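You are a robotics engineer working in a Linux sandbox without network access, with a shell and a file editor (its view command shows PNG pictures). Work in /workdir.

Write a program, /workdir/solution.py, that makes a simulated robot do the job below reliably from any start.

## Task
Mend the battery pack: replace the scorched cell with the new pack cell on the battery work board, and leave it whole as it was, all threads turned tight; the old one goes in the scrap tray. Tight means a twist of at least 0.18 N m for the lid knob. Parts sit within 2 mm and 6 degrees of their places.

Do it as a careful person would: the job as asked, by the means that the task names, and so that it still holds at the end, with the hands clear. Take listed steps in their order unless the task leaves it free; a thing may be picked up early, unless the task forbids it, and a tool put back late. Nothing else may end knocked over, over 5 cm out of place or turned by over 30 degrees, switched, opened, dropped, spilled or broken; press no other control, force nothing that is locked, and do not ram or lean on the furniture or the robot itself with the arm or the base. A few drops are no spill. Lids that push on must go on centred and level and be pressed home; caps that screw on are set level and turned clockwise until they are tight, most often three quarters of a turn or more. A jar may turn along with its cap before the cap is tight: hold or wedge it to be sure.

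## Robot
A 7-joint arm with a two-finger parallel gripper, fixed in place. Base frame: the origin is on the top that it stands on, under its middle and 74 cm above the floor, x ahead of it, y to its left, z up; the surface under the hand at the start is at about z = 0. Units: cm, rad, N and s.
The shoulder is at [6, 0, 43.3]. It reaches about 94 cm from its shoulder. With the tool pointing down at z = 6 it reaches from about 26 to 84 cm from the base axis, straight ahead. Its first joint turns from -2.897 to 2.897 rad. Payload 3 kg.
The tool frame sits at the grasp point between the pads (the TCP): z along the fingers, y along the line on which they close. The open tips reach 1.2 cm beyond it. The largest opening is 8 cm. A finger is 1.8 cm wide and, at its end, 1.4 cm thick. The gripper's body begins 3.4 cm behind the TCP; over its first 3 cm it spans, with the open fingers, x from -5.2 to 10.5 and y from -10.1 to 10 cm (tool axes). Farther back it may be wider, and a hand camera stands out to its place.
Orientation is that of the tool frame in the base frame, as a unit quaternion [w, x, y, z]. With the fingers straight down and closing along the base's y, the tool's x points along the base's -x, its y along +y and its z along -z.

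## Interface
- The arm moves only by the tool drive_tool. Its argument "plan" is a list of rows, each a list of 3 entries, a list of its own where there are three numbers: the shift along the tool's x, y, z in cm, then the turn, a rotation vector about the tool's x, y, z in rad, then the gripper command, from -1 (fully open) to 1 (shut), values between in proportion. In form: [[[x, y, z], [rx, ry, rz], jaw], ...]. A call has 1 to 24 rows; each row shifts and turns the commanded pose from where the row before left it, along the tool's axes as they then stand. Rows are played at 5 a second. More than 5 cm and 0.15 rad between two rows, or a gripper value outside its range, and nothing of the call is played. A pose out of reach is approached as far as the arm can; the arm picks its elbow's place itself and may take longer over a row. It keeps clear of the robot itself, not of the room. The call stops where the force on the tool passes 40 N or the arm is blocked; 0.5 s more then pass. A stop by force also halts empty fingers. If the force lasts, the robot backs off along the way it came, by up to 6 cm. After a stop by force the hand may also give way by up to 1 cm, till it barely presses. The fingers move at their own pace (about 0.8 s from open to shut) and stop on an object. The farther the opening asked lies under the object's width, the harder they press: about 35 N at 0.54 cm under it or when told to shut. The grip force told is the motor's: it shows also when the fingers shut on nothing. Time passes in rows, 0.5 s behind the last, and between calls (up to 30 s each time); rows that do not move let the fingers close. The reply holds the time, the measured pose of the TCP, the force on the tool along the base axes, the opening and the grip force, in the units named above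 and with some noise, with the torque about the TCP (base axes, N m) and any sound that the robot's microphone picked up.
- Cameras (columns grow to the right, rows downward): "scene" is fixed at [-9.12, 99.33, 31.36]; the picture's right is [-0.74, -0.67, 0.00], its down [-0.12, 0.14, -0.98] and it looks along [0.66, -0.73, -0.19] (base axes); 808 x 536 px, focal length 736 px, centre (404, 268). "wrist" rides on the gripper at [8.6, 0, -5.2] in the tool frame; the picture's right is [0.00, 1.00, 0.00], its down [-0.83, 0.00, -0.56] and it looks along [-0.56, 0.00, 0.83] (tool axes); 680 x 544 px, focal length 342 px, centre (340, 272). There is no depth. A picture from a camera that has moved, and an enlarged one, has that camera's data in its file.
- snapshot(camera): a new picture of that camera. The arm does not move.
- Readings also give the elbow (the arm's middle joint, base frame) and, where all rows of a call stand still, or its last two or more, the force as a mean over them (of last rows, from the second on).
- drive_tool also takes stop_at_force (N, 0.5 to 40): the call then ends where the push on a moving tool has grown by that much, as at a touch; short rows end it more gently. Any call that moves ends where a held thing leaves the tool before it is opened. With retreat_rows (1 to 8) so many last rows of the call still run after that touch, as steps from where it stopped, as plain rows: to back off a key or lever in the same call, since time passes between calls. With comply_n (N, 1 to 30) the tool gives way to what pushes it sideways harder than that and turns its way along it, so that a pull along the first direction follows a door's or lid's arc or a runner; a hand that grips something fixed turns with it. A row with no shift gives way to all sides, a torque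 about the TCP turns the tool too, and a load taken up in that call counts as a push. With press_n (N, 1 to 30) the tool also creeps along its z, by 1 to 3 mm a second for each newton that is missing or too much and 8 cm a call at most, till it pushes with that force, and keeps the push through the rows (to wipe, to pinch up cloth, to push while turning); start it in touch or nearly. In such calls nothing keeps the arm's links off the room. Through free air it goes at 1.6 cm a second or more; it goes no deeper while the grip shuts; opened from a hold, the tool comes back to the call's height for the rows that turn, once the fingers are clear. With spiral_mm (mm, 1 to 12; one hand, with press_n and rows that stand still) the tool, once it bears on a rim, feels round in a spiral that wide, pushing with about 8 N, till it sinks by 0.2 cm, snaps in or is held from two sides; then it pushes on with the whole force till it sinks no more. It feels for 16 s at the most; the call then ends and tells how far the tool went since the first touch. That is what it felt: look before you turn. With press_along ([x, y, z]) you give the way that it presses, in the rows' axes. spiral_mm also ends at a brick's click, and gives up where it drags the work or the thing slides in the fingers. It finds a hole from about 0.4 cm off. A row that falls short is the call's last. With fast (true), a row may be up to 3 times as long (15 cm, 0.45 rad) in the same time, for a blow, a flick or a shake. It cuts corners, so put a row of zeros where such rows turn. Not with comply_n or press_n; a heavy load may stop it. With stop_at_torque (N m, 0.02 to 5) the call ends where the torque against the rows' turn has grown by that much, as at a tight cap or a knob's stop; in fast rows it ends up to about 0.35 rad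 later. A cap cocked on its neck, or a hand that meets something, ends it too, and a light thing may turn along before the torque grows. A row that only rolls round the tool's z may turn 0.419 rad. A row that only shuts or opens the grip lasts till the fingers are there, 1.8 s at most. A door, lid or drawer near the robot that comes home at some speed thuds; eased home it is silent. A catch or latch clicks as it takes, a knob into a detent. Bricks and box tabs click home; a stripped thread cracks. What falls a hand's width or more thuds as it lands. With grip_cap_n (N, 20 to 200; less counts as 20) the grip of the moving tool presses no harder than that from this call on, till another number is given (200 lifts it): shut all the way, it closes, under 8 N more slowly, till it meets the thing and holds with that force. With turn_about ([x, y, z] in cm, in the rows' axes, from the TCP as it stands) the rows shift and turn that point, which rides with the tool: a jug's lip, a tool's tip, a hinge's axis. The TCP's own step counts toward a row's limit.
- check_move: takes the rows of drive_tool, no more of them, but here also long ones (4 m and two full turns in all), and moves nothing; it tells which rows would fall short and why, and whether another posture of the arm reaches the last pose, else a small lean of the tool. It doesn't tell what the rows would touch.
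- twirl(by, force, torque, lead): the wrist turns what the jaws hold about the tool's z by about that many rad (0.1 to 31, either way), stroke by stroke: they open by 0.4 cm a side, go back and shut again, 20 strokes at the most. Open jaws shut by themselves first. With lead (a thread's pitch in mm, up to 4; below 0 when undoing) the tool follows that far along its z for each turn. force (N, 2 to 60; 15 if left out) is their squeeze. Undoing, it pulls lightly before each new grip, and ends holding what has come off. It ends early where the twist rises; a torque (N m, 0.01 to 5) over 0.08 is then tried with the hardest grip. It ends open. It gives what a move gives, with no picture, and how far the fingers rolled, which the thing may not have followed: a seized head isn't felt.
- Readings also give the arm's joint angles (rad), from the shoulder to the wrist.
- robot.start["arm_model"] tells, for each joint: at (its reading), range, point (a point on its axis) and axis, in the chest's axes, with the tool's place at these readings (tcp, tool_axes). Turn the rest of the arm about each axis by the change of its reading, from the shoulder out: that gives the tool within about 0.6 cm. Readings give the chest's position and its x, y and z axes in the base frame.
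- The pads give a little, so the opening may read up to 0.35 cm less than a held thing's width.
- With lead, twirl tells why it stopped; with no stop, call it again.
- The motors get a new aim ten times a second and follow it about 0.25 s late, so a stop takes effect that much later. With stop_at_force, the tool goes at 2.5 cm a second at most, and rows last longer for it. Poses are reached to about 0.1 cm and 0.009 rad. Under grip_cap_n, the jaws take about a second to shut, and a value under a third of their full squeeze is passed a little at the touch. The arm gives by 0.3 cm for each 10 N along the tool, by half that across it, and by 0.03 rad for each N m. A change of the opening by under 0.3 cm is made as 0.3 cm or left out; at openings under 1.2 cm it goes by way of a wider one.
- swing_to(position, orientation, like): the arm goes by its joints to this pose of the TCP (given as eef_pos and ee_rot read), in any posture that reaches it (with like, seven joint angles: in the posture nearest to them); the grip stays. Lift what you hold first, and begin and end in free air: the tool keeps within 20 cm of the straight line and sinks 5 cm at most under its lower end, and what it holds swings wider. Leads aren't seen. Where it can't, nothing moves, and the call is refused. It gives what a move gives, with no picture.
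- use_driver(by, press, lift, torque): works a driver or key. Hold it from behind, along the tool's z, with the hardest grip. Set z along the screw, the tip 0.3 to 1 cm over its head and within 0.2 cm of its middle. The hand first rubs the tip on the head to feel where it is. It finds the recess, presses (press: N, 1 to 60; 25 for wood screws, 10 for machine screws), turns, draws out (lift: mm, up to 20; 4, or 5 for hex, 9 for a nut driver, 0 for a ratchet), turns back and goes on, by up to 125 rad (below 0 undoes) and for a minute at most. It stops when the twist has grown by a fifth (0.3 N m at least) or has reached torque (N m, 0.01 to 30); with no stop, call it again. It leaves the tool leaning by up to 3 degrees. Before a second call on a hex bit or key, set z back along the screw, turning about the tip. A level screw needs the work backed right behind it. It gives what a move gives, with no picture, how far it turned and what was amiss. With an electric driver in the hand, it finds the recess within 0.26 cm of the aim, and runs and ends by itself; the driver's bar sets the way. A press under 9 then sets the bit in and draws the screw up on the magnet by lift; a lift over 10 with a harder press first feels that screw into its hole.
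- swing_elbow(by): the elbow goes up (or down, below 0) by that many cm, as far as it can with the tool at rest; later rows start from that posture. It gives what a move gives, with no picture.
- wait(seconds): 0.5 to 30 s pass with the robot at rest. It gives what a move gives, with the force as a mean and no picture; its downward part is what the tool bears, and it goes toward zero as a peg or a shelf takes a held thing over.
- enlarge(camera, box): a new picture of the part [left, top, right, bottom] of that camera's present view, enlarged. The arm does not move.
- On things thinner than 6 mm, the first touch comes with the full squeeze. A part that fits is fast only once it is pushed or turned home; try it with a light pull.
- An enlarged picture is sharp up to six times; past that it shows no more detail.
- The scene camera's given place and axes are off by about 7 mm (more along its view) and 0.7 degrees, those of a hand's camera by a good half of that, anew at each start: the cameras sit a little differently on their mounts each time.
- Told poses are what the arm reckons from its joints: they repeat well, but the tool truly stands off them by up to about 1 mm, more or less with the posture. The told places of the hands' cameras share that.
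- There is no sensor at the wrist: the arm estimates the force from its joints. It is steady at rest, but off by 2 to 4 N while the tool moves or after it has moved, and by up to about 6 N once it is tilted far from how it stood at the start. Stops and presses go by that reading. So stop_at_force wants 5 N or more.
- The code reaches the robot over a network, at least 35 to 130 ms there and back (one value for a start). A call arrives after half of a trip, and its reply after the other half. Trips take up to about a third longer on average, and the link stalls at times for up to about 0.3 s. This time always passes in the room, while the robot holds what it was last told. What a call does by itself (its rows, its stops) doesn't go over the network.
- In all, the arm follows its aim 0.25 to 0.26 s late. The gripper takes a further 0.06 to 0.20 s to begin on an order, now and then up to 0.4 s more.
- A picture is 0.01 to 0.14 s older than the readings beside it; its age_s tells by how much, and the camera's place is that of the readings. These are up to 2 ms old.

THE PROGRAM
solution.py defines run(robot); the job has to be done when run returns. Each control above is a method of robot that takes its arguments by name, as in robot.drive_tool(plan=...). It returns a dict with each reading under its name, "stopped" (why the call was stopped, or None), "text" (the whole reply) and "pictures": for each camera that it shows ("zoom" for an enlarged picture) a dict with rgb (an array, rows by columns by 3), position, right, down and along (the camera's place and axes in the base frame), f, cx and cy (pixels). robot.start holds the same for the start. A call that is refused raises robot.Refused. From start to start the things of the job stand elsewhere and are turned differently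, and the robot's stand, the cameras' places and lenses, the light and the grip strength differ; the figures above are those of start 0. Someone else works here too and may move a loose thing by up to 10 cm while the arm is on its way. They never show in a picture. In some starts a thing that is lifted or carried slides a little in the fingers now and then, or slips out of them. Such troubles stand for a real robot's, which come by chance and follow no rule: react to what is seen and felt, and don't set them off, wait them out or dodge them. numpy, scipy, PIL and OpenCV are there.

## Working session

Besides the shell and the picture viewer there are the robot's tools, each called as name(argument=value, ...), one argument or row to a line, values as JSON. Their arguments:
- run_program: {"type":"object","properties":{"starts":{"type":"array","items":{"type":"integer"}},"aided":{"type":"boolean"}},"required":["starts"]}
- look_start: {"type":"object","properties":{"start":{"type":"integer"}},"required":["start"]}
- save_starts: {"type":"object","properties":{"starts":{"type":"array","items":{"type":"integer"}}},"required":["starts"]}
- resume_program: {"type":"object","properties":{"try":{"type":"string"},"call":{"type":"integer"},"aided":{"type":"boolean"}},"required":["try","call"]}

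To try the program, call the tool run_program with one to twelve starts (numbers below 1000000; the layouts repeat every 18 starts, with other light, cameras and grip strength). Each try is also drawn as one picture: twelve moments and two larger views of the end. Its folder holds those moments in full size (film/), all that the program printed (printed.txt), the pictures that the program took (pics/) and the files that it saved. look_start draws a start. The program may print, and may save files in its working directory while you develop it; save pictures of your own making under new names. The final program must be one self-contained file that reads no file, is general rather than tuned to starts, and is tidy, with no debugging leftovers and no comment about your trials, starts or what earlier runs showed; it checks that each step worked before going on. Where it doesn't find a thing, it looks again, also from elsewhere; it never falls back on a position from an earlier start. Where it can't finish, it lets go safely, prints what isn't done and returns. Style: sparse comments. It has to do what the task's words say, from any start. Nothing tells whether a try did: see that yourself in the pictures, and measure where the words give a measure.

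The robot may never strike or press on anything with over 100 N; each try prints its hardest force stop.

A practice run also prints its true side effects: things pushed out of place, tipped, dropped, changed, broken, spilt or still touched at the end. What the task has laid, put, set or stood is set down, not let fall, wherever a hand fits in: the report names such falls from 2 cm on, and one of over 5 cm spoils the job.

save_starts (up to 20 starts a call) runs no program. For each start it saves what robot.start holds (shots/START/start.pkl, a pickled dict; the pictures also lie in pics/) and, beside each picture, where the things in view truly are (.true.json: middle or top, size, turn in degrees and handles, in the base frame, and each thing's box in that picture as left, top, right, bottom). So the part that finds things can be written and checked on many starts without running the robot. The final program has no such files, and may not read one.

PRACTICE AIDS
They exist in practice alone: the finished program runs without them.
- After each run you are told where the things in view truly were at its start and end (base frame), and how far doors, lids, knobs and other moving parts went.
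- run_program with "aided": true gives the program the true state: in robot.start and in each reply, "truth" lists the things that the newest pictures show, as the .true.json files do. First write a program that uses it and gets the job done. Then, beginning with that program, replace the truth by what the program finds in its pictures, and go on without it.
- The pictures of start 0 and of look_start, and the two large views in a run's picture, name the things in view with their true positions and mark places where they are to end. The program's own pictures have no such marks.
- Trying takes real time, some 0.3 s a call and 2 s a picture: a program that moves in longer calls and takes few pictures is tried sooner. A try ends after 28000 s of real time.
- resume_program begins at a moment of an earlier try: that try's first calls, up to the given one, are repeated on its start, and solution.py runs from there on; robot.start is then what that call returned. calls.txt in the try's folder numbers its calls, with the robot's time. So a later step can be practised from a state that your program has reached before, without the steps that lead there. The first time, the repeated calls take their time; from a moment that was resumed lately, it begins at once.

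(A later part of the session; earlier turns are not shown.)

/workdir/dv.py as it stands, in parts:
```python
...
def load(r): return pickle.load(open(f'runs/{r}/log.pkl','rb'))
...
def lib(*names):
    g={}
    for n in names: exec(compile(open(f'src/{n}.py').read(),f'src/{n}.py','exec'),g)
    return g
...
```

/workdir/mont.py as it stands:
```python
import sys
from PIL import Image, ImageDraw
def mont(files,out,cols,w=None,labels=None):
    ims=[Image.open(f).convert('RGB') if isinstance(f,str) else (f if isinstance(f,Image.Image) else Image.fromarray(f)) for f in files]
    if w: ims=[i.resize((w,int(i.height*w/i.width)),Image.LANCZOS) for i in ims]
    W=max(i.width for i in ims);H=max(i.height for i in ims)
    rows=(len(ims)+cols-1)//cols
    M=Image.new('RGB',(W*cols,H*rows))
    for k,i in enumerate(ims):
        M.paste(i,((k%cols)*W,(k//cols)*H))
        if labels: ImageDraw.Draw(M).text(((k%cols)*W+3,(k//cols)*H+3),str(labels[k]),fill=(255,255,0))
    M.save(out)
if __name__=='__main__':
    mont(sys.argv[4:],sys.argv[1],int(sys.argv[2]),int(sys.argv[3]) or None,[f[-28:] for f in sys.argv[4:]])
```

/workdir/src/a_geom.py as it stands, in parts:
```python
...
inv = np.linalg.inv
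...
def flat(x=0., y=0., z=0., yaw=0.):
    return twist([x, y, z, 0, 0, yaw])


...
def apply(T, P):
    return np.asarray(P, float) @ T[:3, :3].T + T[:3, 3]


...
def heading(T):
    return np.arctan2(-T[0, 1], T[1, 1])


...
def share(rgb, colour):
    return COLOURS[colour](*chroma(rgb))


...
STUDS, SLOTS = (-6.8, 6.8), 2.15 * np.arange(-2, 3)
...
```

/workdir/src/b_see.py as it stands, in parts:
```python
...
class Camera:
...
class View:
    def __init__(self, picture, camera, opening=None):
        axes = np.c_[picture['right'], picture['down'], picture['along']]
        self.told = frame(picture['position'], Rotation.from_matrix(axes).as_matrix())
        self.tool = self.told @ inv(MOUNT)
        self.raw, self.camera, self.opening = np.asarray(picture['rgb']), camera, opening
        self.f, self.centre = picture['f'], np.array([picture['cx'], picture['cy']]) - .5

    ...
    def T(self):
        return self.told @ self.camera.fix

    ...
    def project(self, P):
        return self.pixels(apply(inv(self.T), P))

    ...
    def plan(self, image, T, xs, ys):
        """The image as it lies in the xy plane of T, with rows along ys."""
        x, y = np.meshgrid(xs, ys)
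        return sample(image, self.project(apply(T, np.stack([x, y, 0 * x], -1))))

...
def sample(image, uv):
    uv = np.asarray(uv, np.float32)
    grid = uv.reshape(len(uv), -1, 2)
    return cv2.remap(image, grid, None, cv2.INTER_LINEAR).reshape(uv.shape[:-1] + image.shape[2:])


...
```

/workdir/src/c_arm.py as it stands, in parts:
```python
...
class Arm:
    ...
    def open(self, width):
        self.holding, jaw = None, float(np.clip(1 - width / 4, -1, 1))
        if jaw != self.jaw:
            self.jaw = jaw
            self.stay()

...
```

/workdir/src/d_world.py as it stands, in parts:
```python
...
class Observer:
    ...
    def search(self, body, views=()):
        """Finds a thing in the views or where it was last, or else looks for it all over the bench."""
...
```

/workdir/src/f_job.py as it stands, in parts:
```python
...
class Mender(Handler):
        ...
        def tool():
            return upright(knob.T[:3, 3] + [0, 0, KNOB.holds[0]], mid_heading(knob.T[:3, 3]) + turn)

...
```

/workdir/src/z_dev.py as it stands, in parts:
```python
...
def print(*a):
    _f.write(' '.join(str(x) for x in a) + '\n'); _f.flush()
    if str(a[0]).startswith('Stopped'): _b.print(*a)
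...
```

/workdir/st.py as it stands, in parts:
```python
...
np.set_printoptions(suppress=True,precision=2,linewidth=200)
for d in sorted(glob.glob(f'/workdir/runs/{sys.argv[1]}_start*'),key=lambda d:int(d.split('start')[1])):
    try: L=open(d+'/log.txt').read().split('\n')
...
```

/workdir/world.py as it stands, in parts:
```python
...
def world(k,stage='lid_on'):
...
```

run_program(
  starts=[36,37,38,39,40,41,42,43,44,45,46,47],
)

```text
start 36: the program ran to its end; ended at 815 s after 586 calls; force stops 0; side effects: none; picture: runs/031_start36/film.png
truly, at the start (base frame, cm): pack cell middle [47.3, 38.8, 5.4], turned -180.0 degrees; pack cell middle [45.1, 38.8, 5.4], turned -180.0 degrees; pack cell middle [43.0, 38.8, 5.4], turned -180.0 degrees; pack cell middle [66.1, 41.4, 4.7], turned 138.0 degrees; pack cell middle [38.7, 38.8, 5.4], turned -180.0 degrees; pack lid middle [43.0, 38.8, 9.6], turned -180.0 degrees; lid knob middle [49.8, 38.8, 11.4], turned -180.0 degrees; lid knob middle [36.2, 38.8, 11.4], turned -180.0 degrees; scorched cell middle [40.8, 38.8, 5.4], turned -180.0 degrees; scrap top [22.5, 38.0, 1.8], turned -180.0 degrees; scrap tray middle [22.5, 38.0, 2.5], turned -180.0 degrees; cell case middle [43.0, 38.8, 6.4], turned -180.0 degrees; battery work board middle [43.0, 33.8, 1.6], turned -180.0 degrees; battery pack leaflet middle [46.7, 11.2, 13.3], turned 176.0 degrees
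truly, at the end (base frame, cm): pack cell middle [47.3, 38.8, 5.5], turned 179.0 degrees; pack cell middle [45.1, 38.8, 5.5], turned 179.0 degrees; pack cell middle [43.0, 38.8, 5.4], turned 180.0 degrees; pack cell middle [40.9, 38.8, 5.4], turned 155.0 degrees; pack cell middle [38.7, 38.9, 5.4], turned 179.0 degrees; pack lid middle [43.0, 38.8, 9.6], turned 179.0 degrees; lid knob middle [49.8, 38.8, 11.4], turned 40.0 degrees; lid knob middle [36.2, 38.9, 11.4], turned -81.0 degrees; scorched cell middle [22.6, 37.8, 5.1], turned 136.0 degrees; scrap top [22.5, 38.0, 1.8], turned -180.0 degrees; cell case middle [43.0, 38.8, 6.4], turned 180.0 degrees; battery work board middle [43.0, 33.8, 1.6], turned -180.0 degrees; scrap tray middle [22.5, 38.0, 2.5], turned -180.0 degrees; battery pack leaflet middle [46.7, 11.2, 13.3], turned 176.0 degrees

start 37: the program ran to its end; ended at 836 s after 621 calls; force stops 0; side effects: none; picture: runs/031_start37/film.png
truly, at the start (base frame, cm): pack cell middle [61.2, 6.3, 5.4], turned 45.0 degrees; pack cell middle [62.7, 7.8, 5.4], turned 45.0 degrees; pack cell middle [64.2, 9.4, 5.4], turned 45.0 degrees; pack cell middle [48.7, -5.8, 4.7], turned 165.0 degrees; pack cell middle [67.2, 12.4, 5.4], turned 45.0 degrees; pack lid middle [64.2, 9.4, 9.6], turned 45.0 degrees; lid knob middle [59.4, 4.5, 11.4], turned 45.0 degrees; lid knob middle [69.0, 14.2, 11.4], turned 45.0 degrees; scorched cell middle [65.7, 10.9, 5.4], turned 45.0 degrees; scrap top [78.1, 24.4, 1.8], turned 45.0 degrees; battery pack leaflet middle [42.5, 27.1, 13.3], turned 42.0 degrees; battery work board middle [60.7, 12.9, 1.6], turned 45.0 degrees; cell case middle [64.2, 9.4, 6.4], turned 45.0 degrees
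truly, at the end (base frame, cm): pack cell middle [61.2, 6.4, 5.5], turned 46.0 degrees; pack cell middle [62.7, 7.9, 5.5], turned 46.0 degrees; pack cell middle [64.3, 9.4, 5.4], turned 45.0 degrees; pack cell middle [65.8, 10.9, 5.4], turned 180.0 degrees; pack cell middle [67.3, 12.4, 5.4], turned 45.0 degrees; pack lid middle [64.2, 9.4, 9.6], turned 45.0 degrees; lid knob middle [59.4, 4.6, 11.4], turned -170.0 degrees; lid knob middle [69.1, 14.1, 11.4], turned 143.0 degrees; scorched cell middle [77.9, 24.3, 5.1], turned 46.0 degrees; scrap top [78.1, 24.4, 1.8], turned 45.0 degrees; cell case middle [64.2, 9.4, 6.4], turned 45.0 degrees; battery work board middle [60.7, 12.9, 1.6], turned 45.0 degrees; scrap tray middle [78.1, 24.4, 2.5], turned 45.0 degrees; battery pack leaflet middle [42.5, 27.1, 13.3], turned 42.0 degrees

start 38: the program ran to its end; ended at 809 s after 515 calls; force stops 0; side effects: none; picture: runs/031_start38/film.png
truly, at the start (base frame, cm): pack cell middle [64.7, 9.9, 5.4], turned 45.0 degrees; pack cell middle [66.2, 11.4, 5.4], turned 45.0 degrees; pack cell middle [67.7, 12.9, 5.4], turned 45.0 degrees; pack cell middle [64.8, -1.8, 3.3], turned -103.0 degrees; pack lid middle [67.7, 12.9, 9.6], turned 45.0 degrees; lid knob middle [62.9, 8.1, 11.4], turned 45.0 degrees; lid knob middle [72.5, 17.7, 11.4], turned 45.0 degrees; scrap top [79.9, 22.8, 1.8], turned -44.0 degrees; battery pack leaflet middle [48.3, 31.6, 13.3], turned 46.0 degrees; battery work board middle [64.2, 16.4, 1.6], turned 45.0 degrees; cell case middle [67.7, 12.9, 6.4], turned 45.0 degrees
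truly, at the end (base frame, cm): pack cell middle [64.7, 9.9, 5.5], turned 45.0 degrees; pack cell middle [66.2, 11.4, 5.5], turned 45.0 degrees; pack cell middle [67.7, 12.9, 5.4], turned 45.0 degrees; pack cell middle [69.2, 14.4, 5.4], turned -103.0 degrees; pack cell middle [70.8, 15.9, 5.4], turned 44.0 degrees; pack lid middle [67.7, 12.9, 9.6], turned 44.0 degrees; lid knob middle [62.9, 8.1, 11.4], turned -168.0 degrees; lid knob middle [72.6, 17.6, 11.4], turned 160.0 degrees; scorched cell middle [80.1, 22.8, 5.1], turned 92.0 degrees; scrap top [79.9, 22.8, 1.8], turned -44.0 degrees; cell case middle [67.7, 12.9, 6.4], turned 45.0 degrees; scrap tray middle [79.9, 22.8, 2.5], turned -44.0 degrees; battery work board middle [64.2, 16.4, 1.6], turned 45.0 degrees; battery pack leaflet middle [48.3, 31.6, 13.3], turned 46.0 degrees

start 39: the program ran to its end; ended at 857 s after 589 calls; force stops 0; side effects: none; picture: runs/031_start39/film.png
truly, at the start (base frame, cm): pack cell middle [57.7, -23.8, 5.4], turned 0.0 degrees; pack cell middle [59.8, -23.8, 5.4], turned 0.0 degrees; pack cell middle [62.0, -23.8, 5.4], turned 0.0 degrees; pack cell middle [73.9, -24.7, 4.7], turned 129.0 degrees; pack cell middle [66.3, -23.8, 5.4], turned 0.0 degrees; pack lid middle [62.0, -23.8, 9.6], turned 0.0 degrees; lid knob middle [55.2, -23.8, 11.4], turned 0.0 degrees; lid knob middle [68.8, -23.8, 11.4], turned 0.0 degrees; scorched cell middle [64.1, -23.8, 5.4], turned 0.0 degrees; scrap top [82.5, -23.0, 1.8], turned 0.0 degrees; battery pack leaflet middle [61.8, 3.1, 13.3], turned 1.0 degrees; battery work board middle [62.0, -18.8, 1.6], turned 0.0 degrees; cell case middle [62.0, -23.8, 6.4], turned 0.0 degrees
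truly, at the end (base frame, cm): pack cell middle [57.7, -23.8, 5.5], turned 0.0 degrees; pack cell middle [59.9, -23.8, 5.5], turned 0.0 degrees; pack cell middle [62.0, -23.8, 5.4], turned 0.0 degrees; pack cell middle [64.1, -23.8, 5.4], turned 123.0 degrees; pack cell middle [66.3, -23.8, 5.4], turned -1.0 degrees; pack lid middle [62.0, -23.8, 9.6], turned 0.0 degrees; lid knob middle [55.2, -23.8, 11.5], turned 105.0 degrees; lid knob middle [68.8, -23.9, 11.4], turned 68.0 degrees; scorched cell middle [78.5, -23.2, 5.1], turned 46.0 degrees; scrap top [82.5, -23.0, 1.8], turned 0.0 degrees; cell case middle [62.0, -23.8, 6.4], turned -1.0 degrees; battery work board middle [62.0, -18.8, 1.6], turned 0.0 degrees; scrap tray middle [82.5, -23.0, 2.5], turned 0.0 degrees; battery pack leaflet middle [61.8, 3.1, 13.3], turned 1.0 degrees

start 40: the program ran to its end; ended at 834 s after 581 calls; force stops 0; side effects: none; picture: runs/031_start40/film.png
truly, at the start (base frame, cm): pack cell middle [61.2, 6.3, 5.4], turned 45.0 degrees; pack cell middle [62.7, 7.8, 5.4], turned 45.0 degrees; pack cell middle [64.2, 9.3, 5.4], turned 45.0 degrees; pack cell middle [66.3, -1.4, 3.3], turned -7.0 degrees; pack cell middle [67.2, 12.4, 5.4], turned 45.0 degrees; pack lid middle [64.2, 9.3, 9.6], turned 45.0 degrees; lid knob middle [59.4, 4.5, 11.4], turned 45.0 degrees; lid knob middle [69.0, 14.1, 11.4], turned 45.0 degrees; scorched cell middle [65.7, 10.8, 5.4], turned 45.0 degrees; scrap top [78.1, 24.4, 1.8], turned 45.0 degrees; battery pack leaflet middle [43.0, 26.8, 13.3], turned 46.0 degrees; cell case middle [64.2, 9.3, 6.4], turned 45.0 degrees; battery work board middle [60.7, 12.9, 1.6], turned 45.0 degrees; scrap tray middle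 [78.1, 24.4, 2.5], turned 45.0 degrees
truly, at the end (base frame, cm): pack cell middle [61.1, 6.3, 5.5], turned 45.0 degrees; pack cell middle [62.7, 7.8, 5.5], turned 45.0 degrees; pack cell middle [64.2, 9.3, 5.4], turned 45.0 degrees; pack cell middle [65.7, 10.8, 5.4], turned -68.0 degrees; pack cell middle [67.3, 12.3, 5.4], turned 45.0 degrees; pack lid middle [64.2, 9.3, 9.6], turned 44.0 degrees; lid knob middle [59.4, 4.6, 11.4], turned -91.0 degrees; lid knob middle [69.1, 14.1, 11.4], turned 152.0 degrees; scorched cell middle [77.9, 24.4, 5.1], turned 46.0 degrees; scrap top [78.1, 24.4, 1.8], turned 45.0 degrees; cell case middle [64.2, 9.3, 6.4], turned 45.0 degrees; battery work board middle [60.7, 12.9, 1.6], turned 45.0 degrees; scrap tray middle [78.1, 24.4, 2.5], turned 45.0 degrees; battery pack leaflet middle [43.0, 26.8, 13.3], turned 46.0 degrees

start 41: the program ran to its end; ended at 855 s after 580 calls; force stops 0; side effects: none; picture: runs/031_start41/film.png
truly, at the start (base frame, cm): pack cell middle [61.2, 6.3, 5.4], turned 45.0 degrees; pack cell middle [62.7, 7.8, 5.4], turned 45.0 degrees; pack cell middle [64.2, 9.4, 5.4], turned 45.0 degrees; pack cell middle [62.1, -2.5, 3.3], turned 52.0 degrees; pack cell middle [67.2, 12.4, 5.4], turned 45.0 degrees; pack lid middle [64.2, 9.4, 9.6], turned 45.0 degrees; lid knob middle [59.4, 4.5, 11.4], turned 45.0 degrees; lid knob middle [69.0, 14.2, 11.4], turned 45.0 degrees; scorched cell middle [65.7, 10.9, 5.4], turned 45.0 degrees; scrap top [78.1, 24.4, 1.8], turned 45.0 degrees; cell case middle [64.2, 9.4, 6.4], turned 45.0 degrees; battery work board middle [60.7, 12.9, 1.6], turned 45.0 degrees; battery pack leaflet middle [43.7, 27.1, 13.3], turned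 45.0 degrees
truly, at the end (base frame, cm): pack cell middle [61.1, 6.3, 5.5], turned 45.0 degrees; pack cell middle [62.7, 7.8, 5.5], turned 45.0 degrees; pack cell middle [64.2, 9.3, 5.4], turned 45.0 degrees; pack cell middle [65.7, 10.9, 5.4], turned 6.0 degrees; pack cell middle [67.2, 12.3, 5.4], turned 44.0 degrees; pack lid middle [64.2, 9.4, 9.6], turned 44.0 degrees; lid knob middle [59.3, 4.6, 11.4], turned -89.0 degrees; lid knob middle [69.0, 14.1, 11.4], turned -167.0 degrees; scorched cell middle [78.1, 24.3, 5.1], turned 46.0 degrees; scrap top [78.1, 24.4, 1.8], turned 45.0 degrees; cell case middle [64.2, 9.3, 6.4], turned 45.0 degrees; battery work board middle [60.7, 12.9, 1.6], turned 45.0 degrees; scrap tray middle [78.1, 24.4, 2.5], turned 45.0 degrees; battery pack leaflet middle [43.7, 27.1, 13.3], turned 45.0 degrees

start 42: the program ran to its end; ended at 818 s after 574 calls; force stops 0; side effects: none; picture: runs/031_start42/film.png
truly, at the start (base frame, cm): pack cell middle [50.5, 16.9, 5.4], turned 45.0 degrees; pack cell middle [52.1, 18.4, 5.4], turned 45.0 degrees; pack cell middle [53.6, 20.0, 5.4], turned 45.0 degrees; pack cell middle [54.5, 30.4, 4.7], turned -109.0 degrees; pack cell middle [56.6, 23.0, 5.4], turned 45.0 degrees; pack lid middle [53.6, 20.0, 9.6], turned 45.0 degrees; lid knob middle [48.8, 15.1, 11.4], turned 45.0 degrees; lid knob middle [58.4, 24.8, 11.4], turned 45.0 degrees; scorched cell middle [55.1, 21.5, 5.4], turned 45.0 degrees; scrap top [67.5, 35.0, 1.8], turned 45.0 degrees; cell case middle [53.6, 20.0, 6.4], turned 45.0 degrees; battery work board middle [50.1, 23.5, 1.6], turned 45.0 degrees; battery pack leaflet middle [34.0, 40.1, 13.3], turned 40.0 degrees; scrap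 tray middle [67.5, 35.0, 2.5], turned 45.0 degrees
truly, at the end (base frame, cm): pack cell middle [50.5, 16.9, 5.5], turned 45.0 degrees; pack cell middle [52.0, 18.4, 5.5], turned 45.0 degrees; pack cell middle [53.6, 19.9, 5.4], turned 45.0 degrees; pack cell middle [55.1, 21.4, 5.4], turned -154.0 degrees; pack cell middle [56.6, 22.9, 5.4], turned 44.0 degrees; pack lid middle [53.5, 19.9, 9.6], turned 44.0 degrees; lid knob middle [48.7, 15.2, 11.4], turned -166.0 degrees; lid knob middle [58.4, 24.7, 11.4], turned 115.0 degrees; scorched cell middle [67.5, 35.0, 5.1], turned 46.0 degrees; scrap top [67.5, 35.0, 1.8], turned 45.0 degrees; cell case middle [53.6, 19.9, 6.4], turned 45.0 degrees; battery work board middle [50.0, 23.5, 1.6], turned 45.0 degrees; scrap tray middle [67.5, 35.0, 2.5], turned 45.0 degrees; battery pack leaflet middle [34.0, 40.1, 13.3], turned 40.0 degrees

start 43: the program ran to its end; ended at 835 s after 580 calls; force stops 0; side effects: none; picture: runs/031_start43/film.png
truly, at the start (base frame, cm): pack cell middle [50.6, 16.9, 5.4], turned 45.0 degrees; pack cell middle [52.1, 18.4, 5.4], turned 45.0 degrees; pack cell middle [53.6, 19.9, 5.4], turned 45.0 degrees; pack cell middle [56.8, 9.4, 3.3], turned -126.0 degrees; pack cell middle [56.6, 23.0, 5.4], turned 45.0 degrees; pack lid middle [53.6, 19.9, 9.6], turned 45.0 degrees; lid knob middle [48.8, 15.1, 11.4], turned 45.0 degrees; lid knob middle [58.4, 24.7, 11.4], turned 45.0 degrees; scorched cell middle [55.1, 21.5, 5.4], turned 45.0 degrees; scrap top [67.5, 35.0, 1.8], turned 45.0 degrees; cell case middle [53.6, 19.9, 6.4], turned 45.0 degrees; battery work board middle [50.1, 23.5, 1.6], turned 45.0 degrees
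truly, at the end (base frame, cm): pack cell middle [50.5, 16.9, 5.5], turned 43.0 degrees; pack cell middle [52.1, 18.4, 5.5], turned 47.0 degrees; pack cell middle [53.6, 19.9, 5.4], turned 45.0 degrees; pack cell middle [55.1, 21.5, 5.4], turned -165.0 degrees; pack cell middle [56.6, 22.9, 5.4], turned 46.0 degrees; pack lid middle [53.5, 19.9, 9.6], turned 44.0 degrees; lid knob middle [48.7, 15.2, 11.4], turned -123.0 degrees; lid knob middle [58.4, 24.7, 11.4], turned 114.0 degrees; scorched cell middle [67.5, 35.0, 5.1], turned 46.0 degrees; scrap top [67.5, 35.0, 1.8], turned 45.0 degrees; cell case middle [53.6, 19.9, 6.4], turned 45.0 degrees; battery work board middle [50.1, 23.5, 1.6], turned 45.0 degrees; scrap tray middle [67.5, 35.0, 2.5], turned 45.0 degrees; battery pack leaflet middle [33.3, 39.7, 13.3], turned 50.0 degrees

start 44: the program ran to its end; ended at 786 s after 540 calls; force stops 0; side effects: none; picture: runs/031_start44/film.png
truly, at the start (base frame, cm): pack cell middle [68.2, 13.4, 5.4], turned 45.0 degrees; pack cell middle [69.7, 14.9, 5.4], turned 45.0 degrees; pack cell middle [71.3, 16.4, 5.4], turned 45.0 degrees; pack cell middle [62.6, 5.3, 4.7], turned -130.0 degrees; pack cell middle [74.3, 19.5, 5.4], turned 45.0 degrees; pack lid middle [71.3, 16.4, 9.6], turned 45.0 degrees; lid knob middle [66.5, 11.6, 11.4], turned 45.0 degrees; lid knob middle [76.1, 21.2, 11.4], turned 45.0 degrees; scorched cell middle [72.8, 17.9, 5.4], turned 45.0 degrees; scrap top [85.2, 31.5, 1.8], turned 45.0 degrees; grey work t-shirt middle [28.0, -32.6, 4.4], its own corners (two of the hem, then the upper outer ends) [[35.2, -38.6, 0.3], [25.9, -33.2, 0.2], [42.8, -29.1, 1.2], [28.6, -41.6, 0.1]], the middle of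 its top edge [22.5, -22.5, 0.5], 12% lying open
truly, at the end (base frame, cm): pack cell middle [68.3, 13.4, 5.5], turned 46.0 degrees; pack cell middle [69.8, 14.9, 5.5], turned 46.0 degrees; pack cell middle [71.3, 16.5, 5.4], turned 46.0 degrees; pack cell middle [72.9, 17.9, 5.4], turned -129.0 degrees; pack cell middle [74.3, 19.4, 5.4], turned 44.0 degrees; pack lid middle [71.3, 16.5, 9.6], turned 44.0 degrees; lid knob middle [66.4, 11.7, 11.4], turned -169.0 degrees; lid knob middle [76.1, 21.2, 11.4], turned 154.0 degrees; scorched cell middle [80.9, 30.7, 5.1], turned 60.0 degrees; scrap top [85.2, 31.5, 1.8], turned 45.0 degrees; cell case middle [71.3, 16.5, 6.4], turned 45.0 degrees; battery work board middle [67.7, 20.0, 1.6], turned 45.0 degrees; scrap tray middle [85.2, 31.5, 2.5], turned 45.0 degrees; battery pack leaflet middle [51.0, 36.7, 13.3], turned 50.0 degrees

start 45: the program ran to its end; ended at 838 s after 555 calls; force stops 0; side effects: none; picture: runs/031_start45/film.png
truly, at the start (base frame, cm): pack cell middle [57.6, 16.9, 5.4], turned 45.0 degrees; pack cell middle [59.1, 18.4, 5.4], turned 45.0 degrees; pack cell middle [60.7, 20.0, 5.4], turned 45.0 degrees; pack cell middle [40.7, 2.7, 4.7], turned -180.0 degrees; pack cell middle [63.7, 23.0, 5.4], turned 45.0 degrees; pack lid middle [60.7, 20.0, 9.6], turned 45.0 degrees; lid knob middle [55.9, 15.2, 11.4], turned 45.0 degrees; lid knob middle [65.5, 24.8, 11.4], turned 45.0 degrees; scorched cell middle [62.2, 21.5, 5.4], turned 45.0 degrees; scrap top [74.6, 35.0, 1.8], turned 45.0 degrees; battery pack leaflet middle [40.8, 40.2, 13.3], turned 48.0 degrees; cell case middle [60.7, 20.0, 6.4], turned 45.0 degrees; battery work board middle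 [57.1, 23.5, 1.6], turned 45.0 degrees
truly, at the end (base frame, cm): pack cell middle [57.6, 17.0, 5.5], turned 44.0 degrees; pack cell middle [59.1, 18.5, 5.5], turned 45.0 degrees; pack cell middle [60.6, 20.0, 5.4], turned 45.0 degrees; pack cell middle [62.2, 21.4, 5.4], turned -165.0 degrees; pack cell middle [63.7, 22.9, 5.4], turned 44.0 degrees; pack lid middle [60.6, 20.0, 9.6], turned 44.0 degrees; lid knob middle [55.8, 15.2, 11.4], turned 142.0 degrees; lid knob middle [65.5, 24.7, 11.4], turned 121.0 degrees; scorched cell middle [71.8, 32.2, 5.1], turned 90.0 degrees; scrap top [74.6, 35.0, 1.8], turned 45.0 degrees; cell case middle [60.6, 19.9, 6.4], turned 45.0 degrees; battery work board middle [57.1, 23.5, 1.6], turned 45.0 degrees; scrap tray middle [74.6, 35.0, 2.5], turned 45.0 degrees; battery pack leaflet middle [40.8, 40.2, 13.3], turned 48.0 degrees

start 46: the program ran to its end; ended at 879 s after 581 calls; force stops 0; side effects: none; picture: runs/031_start46/film.png
truly, at the start (base frame, cm): pack cell middle [61.2, 13.4, 5.4], turned 45.0 degrees; pack cell middle [62.7, 14.9, 5.4], turned 45.0 degrees; pack cell middle [64.2, 16.4, 5.4], turned 45.0 degrees; pack cell middle [57.0, 0.3, 3.3], turned 19.0 degrees; pack cell middle [67.2, 19.4, 5.4], turned 45.0 degrees; pack lid middle [64.2, 16.4, 9.6], turned 45.0 degrees; lid knob middle [59.4, 11.6, 11.4], turned 45.0 degrees; lid knob middle [69.0, 21.2, 11.4], turned 45.0 degrees; scorched cell middle [65.7, 17.9, 5.4], turned 45.0 degrees; scrap top [74.1, 29.8, 1.8], turned 116.0 degrees; battery pack leaflet middle [44.8, 37.1, 13.3], turned 39.0 degrees; battery work board middle [60.7, 19.9, 1.6], turned 45.0 degrees
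truly, at the end (base frame, cm): pack cell middle [61.2, 13.4, 5.5], turned 47.0 degrees; pack cell middle [62.7, 14.9, 5.5], turned 46.0 degrees; pack cell middle [64.2, 16.4, 5.4], turned 45.0 degrees; pack cell middle [65.7, 17.9, 5.4], turned 36.0 degrees; pack cell middle [67.2, 19.4, 5.4], turned 47.0 degrees; pack lid middle [64.1, 16.4, 9.6], turned 44.0 degrees; lid knob middle [59.4, 11.6, 11.5], turned 136.0 degrees; lid knob middle [69.1, 21.2, 11.4], turned 148.0 degrees; scorched cell middle [73.9, 29.8, 5.1], turned 27.0 degrees; scrap top [74.1, 29.8, 1.8], turned 116.0 degrees; cell case middle [64.2, 16.4, 6.4], turned 45.0 degrees; scrap tray middle [74.1, 29.8, 2.5], turned 116.0 degrees; battery work board middle [60.7, 19.9, 1.6], turned 45.0 degrees; battery pack leaflet middle [44.8, 37.1, 13.3], turned 39.0 degrees

start 47: the program ran to its end; ended at 870 s after 586 calls; force stops 0; side effects: none; picture: runs/031_start47/film.png
truly, at the start (base frame, cm): pack cell middle [61.2, 13.4, 5.4], turned 45.0 degrees; pack cell middle [62.7, 14.9, 5.4], turned 45.0 degrees; pack cell middle [64.2, 16.4, 5.4], turned 45.0 degrees; pack cell middle [45.3, -2.1, 4.7], turned -101.0 degrees; pack cell middle [67.2, 19.4, 5.4], turned 45.0 degrees; pack lid middle [64.2, 16.4, 9.6], turned 45.0 degrees; lid knob middle [59.4, 11.6, 11.4], turned 45.0 degrees; lid knob middle [69.0, 21.2, 11.4], turned 45.0 degrees; scorched cell middle [65.7, 17.9, 5.4], turned 45.0 degrees; scrap top [78.1, 31.5, 1.8], turned 45.0 degrees; battery pack leaflet middle [43.4, 34.3, 13.3], turned 40.0 degrees
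truly, at the end (base frame, cm): pack cell middle [61.1, 13.4, 5.5], turned 45.0 degrees; pack cell middle [62.7, 14.9, 5.5], turned 45.0 degrees; pack cell middle [64.2, 16.4, 5.4], turned 45.0 degrees; pack cell middle [65.8, 17.9, 5.4], turned -84.0 degrees; pack cell middle [67.3, 19.4, 5.4], turned 44.0 degrees; pack lid middle [64.1, 16.4, 9.6], turned 44.0 degrees; lid knob middle [59.4, 11.6, 11.4], turned -171.0 degrees; lid knob middle [69.1, 21.2, 11.4], turned 154.0 degrees; scorched cell middle [75.2, 28.6, 5.1], turned 91.0 degrees; scrap top [78.1, 31.5, 1.8], turned 45.0 degrees; cell case middle [64.2, 16.4, 6.4], turned 44.0 degrees; battery work board middle [60.7, 19.9, 1.6], turned 45.0 degrees; scrap tray middle [78.1, 31.5, 2.5], turned 45.0 degrees; battery pack leaflet middle [43.4, 34.3, 13.3], turned 40.0 degrees
```

```bash
cd /workdir && cmp solution.py old/final_031.py && ls runs/031_start36 runs/031_start36/film && cat runs/031_*/printed.txt | head; tail -28 runs/031_start36/calls.txt | cut -c1-220; ls runs/031_start36/pics | wc -l; ls runs/031_start36/pics | tail -8
```

```text
runs/031_start36:
calls.txt
film
film.png
pics
printed.txt
solution.py

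runs/031_start36/film:
00_0s.png
01_34s.png
02_66s.png
03_106s.png
04_153s.png
05_193s.png
06_274s.png
07_338s.png
08_464s.png
09_643s.png
10_713s.png
11_815s.png
559 788.5 s drive_tool
560 789.2 s drive_tool
561 790.0 s drive_tool
562 790.7 s drive_tool
563 791.5 s drive_tool
564 792.2 s drive_tool
565 793.0 s drive_tool
566 793.7 s drive_tool
567 794.5 s drive_tool
568 795.4 s drive_tool
569 796.5 s drive_tool
570 797.4 s drive_tool
571 797.5 s snapshot
572 799.0 s drive_tool
573 800.1 s drive_tool
574 801.1 s drive_tool
575 801.1 s snapshot
576 802.5 s drive_tool
577 804.2 s drive_tool
578 806.4 s drive_tool
579 807.4 s drive_tool
580 808.1 s drive_tool
581 808.2 s snapshot
582 810.8 s drive_tool
583 811.7 s swing_elbow
584 812.6 s drive_tool
585 812.7 s snapshot
586 814.9 s drive_tool
172
622_wrist.json
622_wrist.png
626_wrist.json
626_wrist.png
632_wrist.json
632_wrist.png
636_wrist.json
636_wrist.png
```

View /workdir/runs/031_start44/film.png

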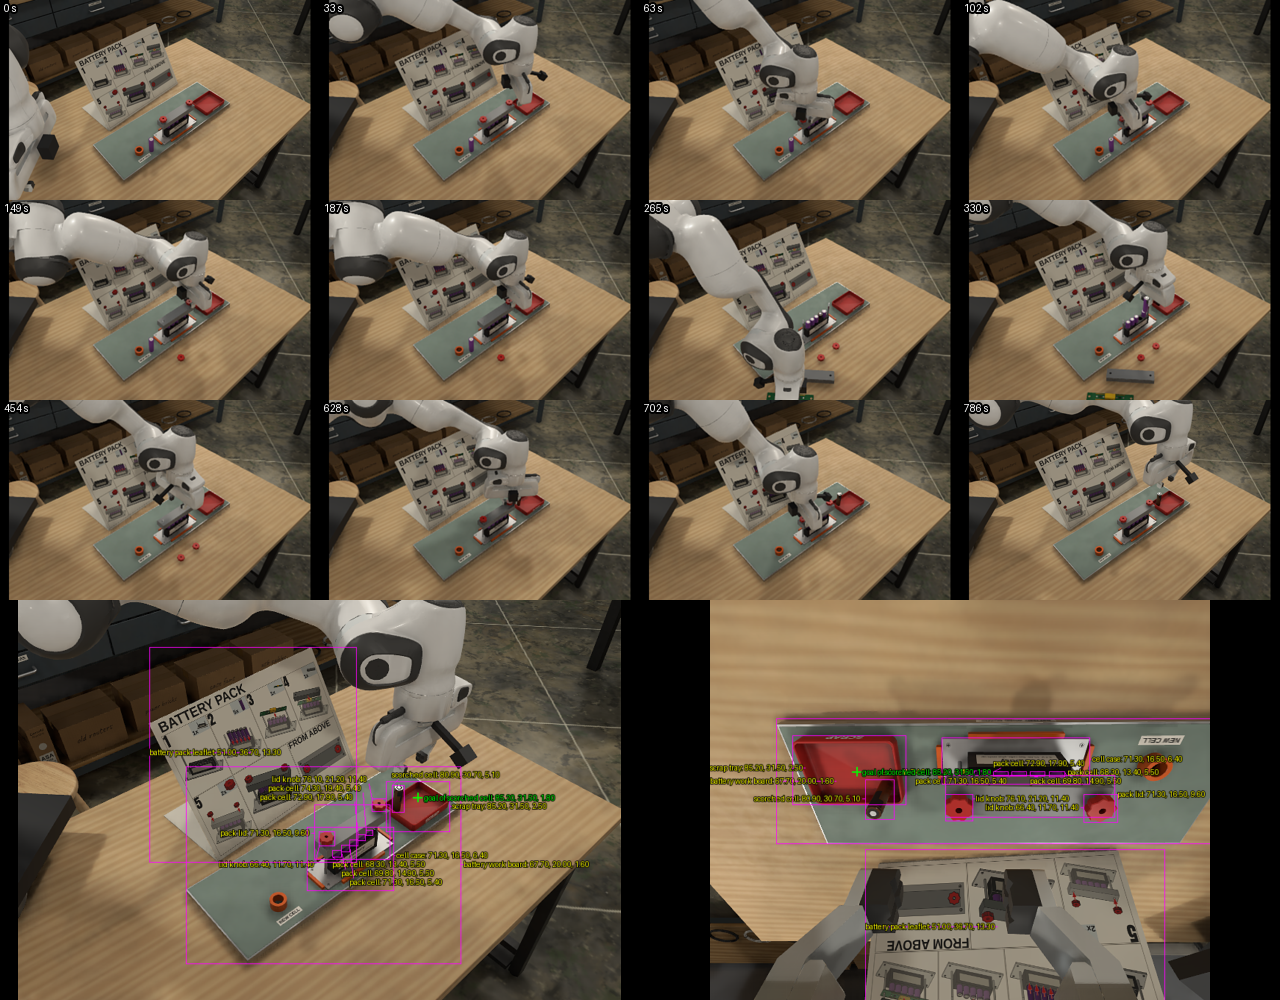

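```bash
cd /workdir && cat > chk.py <<'E'
"""chk.py prefix: montage per run of the last picture with bare cells and the last with the bare contact board"""
import sys,glob,json,cv2,numpy as np
from dv import lib
g=lib('a_geom','b_see'); globals().update(g)
PACK={0:(43,38.8,180),1:(64.2,9.4,45),2:(67.7,12.9,45),3:(62,-23.8,0),4:(64.2,9.3,45),5:(64.2,9.4,45),6:(53.6,20,45),7:(53.6,19.9,45),8:(71.3,16.4,45),9:(60.7,20,45),10:(64.2,16.4,45),11:(64.2,16.4,45),13:(60.7,19.9,45),14:(57.1,9.4,45),15:(42,-33.8,0),16:(60.7,5.8,45),17:(64.2,9.4,45)}
import world; j=world.world(12); PACK[12]=(*j.bench.T[:2,3],np.degrees(heading(j.bench.T)))
rows=[]
for run in sorted(glob.glob(f'runs/{sys.argv[1]}_start*'),key=lambda r:int(r.split('start')[1])):
    k=int(run.split('start')[1]); x,y,a=PACK[k%18]; T=flat(x,y,0,np.radians(a)); best={}
    for f in sorted(glob.glob(run+'/pics/*_wrist.png'),key=lambda f:int(f.split('/')[-1].split('_')[0])):
        m=json.load(open(f[:-4]+'.json')); pic={**m,'rgb':cv2.imread(f)[...,::-1].copy()}
        for a_,b_ in (('f','focal_px'),('position','pos')): pic.setdefault(a_,m.get(b_))
        try: v=View(pic,Camera())
        except Exception as e: print(m); raise
        L=apply(inv(T),v.tool[:3,3])
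        if np.hypot(*L[:2])>1 or not 16<L[2]<17: continue
        rgb=v.rgb; P=lambda pts:sample(rgb,v.project(apply(T,pts)))
        if share(P([[0,0,10.1],[.5,0,10.1]]),'yellow').max()>.5: best['pcb']=(v,9.1,f)
        elif share(P([[s+dx,0,8.6] for s in SLOTS for dx in (-.8,.8,.75,-.75)]),'purple').mean()>.15 and share(P([[0,0,10.7],[3,0,10.7]]),'grey').min()<.5: best['cells']=(v,8.7,f)
    tiles=[]
    for key in ('cells','pcb'):
        if key in best:
            v,z,f=best[key]; t=v.plan(v.raw,T@flat(z=z),np.arange(-8.5,8.5,.055),np.arange(2.2,-2.2,-.055)).copy()
            cv2.putText(t,f"{k} #{f.split('/')[-1][:3]}",(2,12),0,.42,(255,255,0),1)
        else: t=np.zeros((80,310,3),np.uint8)
        tiles.append(cv2.resize(t,(310,80)))
    rows.append(np.hstack(tiles))
if len(rows)%2: rows.append(rows[0]*0)
n=len(rows)//2
cv2.imwrite('v/chk.png',np.hstack([np.vstack(rows[:n]),np.vstack(rows[n:])])[...,::-1])
E
cat runs/031_start36/pics/622_wrist.json | head -c 600; echo; python3 chk.py 031
```

```text
{"position": [39.22, 47.02, 17.45], "right": [0.9417, -0.3364, 0.0012], "down": [-0.2781, -0.7767, 0.5651], "along": [-0.1892, -0.5325, -0.8251], "f": 342.2, "cx": 340.0, "cy": 272.0, "age_s": 0.093}
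```

View /workdir/v/chk.png

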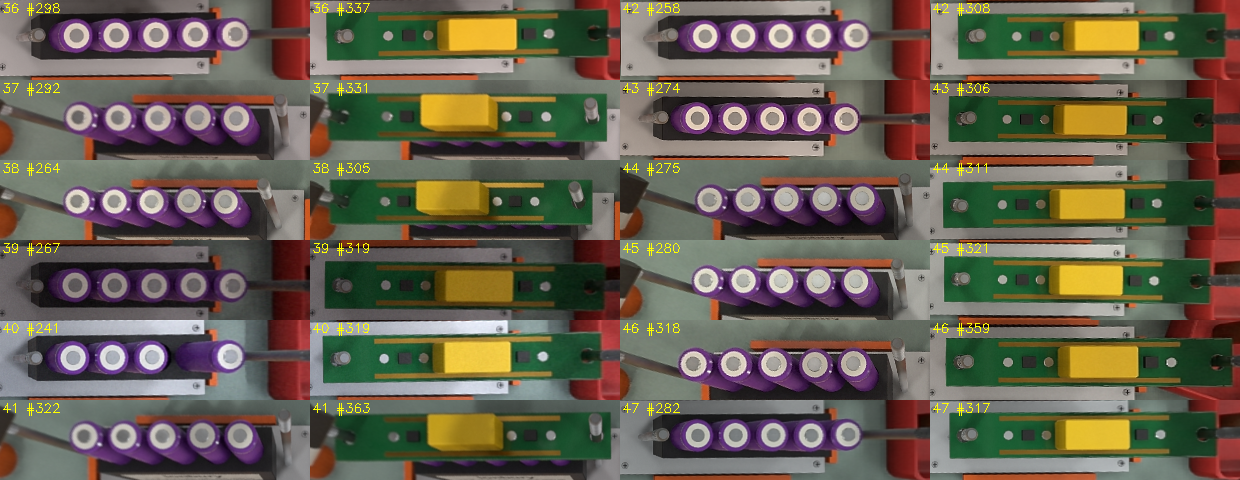

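```bash
cd /workdir && python3 - <<'E'
import glob,cv2,numpy as np,re
fs=[f for f in sorted(glob.glob('runs/031_start40/pics/*_wrist.png')) if 241<int(f.split('/')[-1][:3])<320]
fs=fs[len(fs)//2-3:len(fs)//2+5]
t=[cv2.putText(cv2.resize(cv2.imread(f),(300,240)),f.split('/')[-1][:3],(2,14),0,.5,(0,255,255),1) for f in fs]
cv2.imwrite('v/c40.png',np.vstack([np.hstack(t[:4]),np.hstack(t[4:8])]))
for f in sorted(glob.glob('runs/030_*/log.txt')):
    L=open(f).read().split('\n'); out=[]
    for i,l in enumerate(L):
        if l.startswith('<< tighten'):
            d=[x for x in L[i-14:i] if x.startswith('#') and ' drive ' in x]
            tz=[float(re.search(r'\] (-?[\d.]+) g ',x)[1]) for x in d]
            k=max(j for j,x in enumerate(d) if ' drive 3 ' in x and float(x.split(' g ')[1].split()[1])>15)
            out.append('%.2f'%abs(tz[k]-tz[k+1]))
    print(f.split('/')[1],out)
E
```

```text
030_start126 ['0.23', '0.10', '0.24']
030_start128 ['0.03', '0.20', '0.17']
030_start129 ['0.10', '0.07', '0.15']
030_start131 ['0.06', '0.10', '0.35']
030_start132 ['0.04', '0.13', '0.27']
030_start133 ['0.05', '0.06', '0.04']
030_start134 ['0.14', '0.01', '0.25']
030_start136 ['0.01', '0.06', '0.05']
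030_start139 ['0.28', '0.19', '0.14']
030_start141 ['0.17', '0.01', '0.05']
030_start142 ['0.10', '0.02', '0.24']
030_start143 ['0.01', '0.01', '0.03']
```

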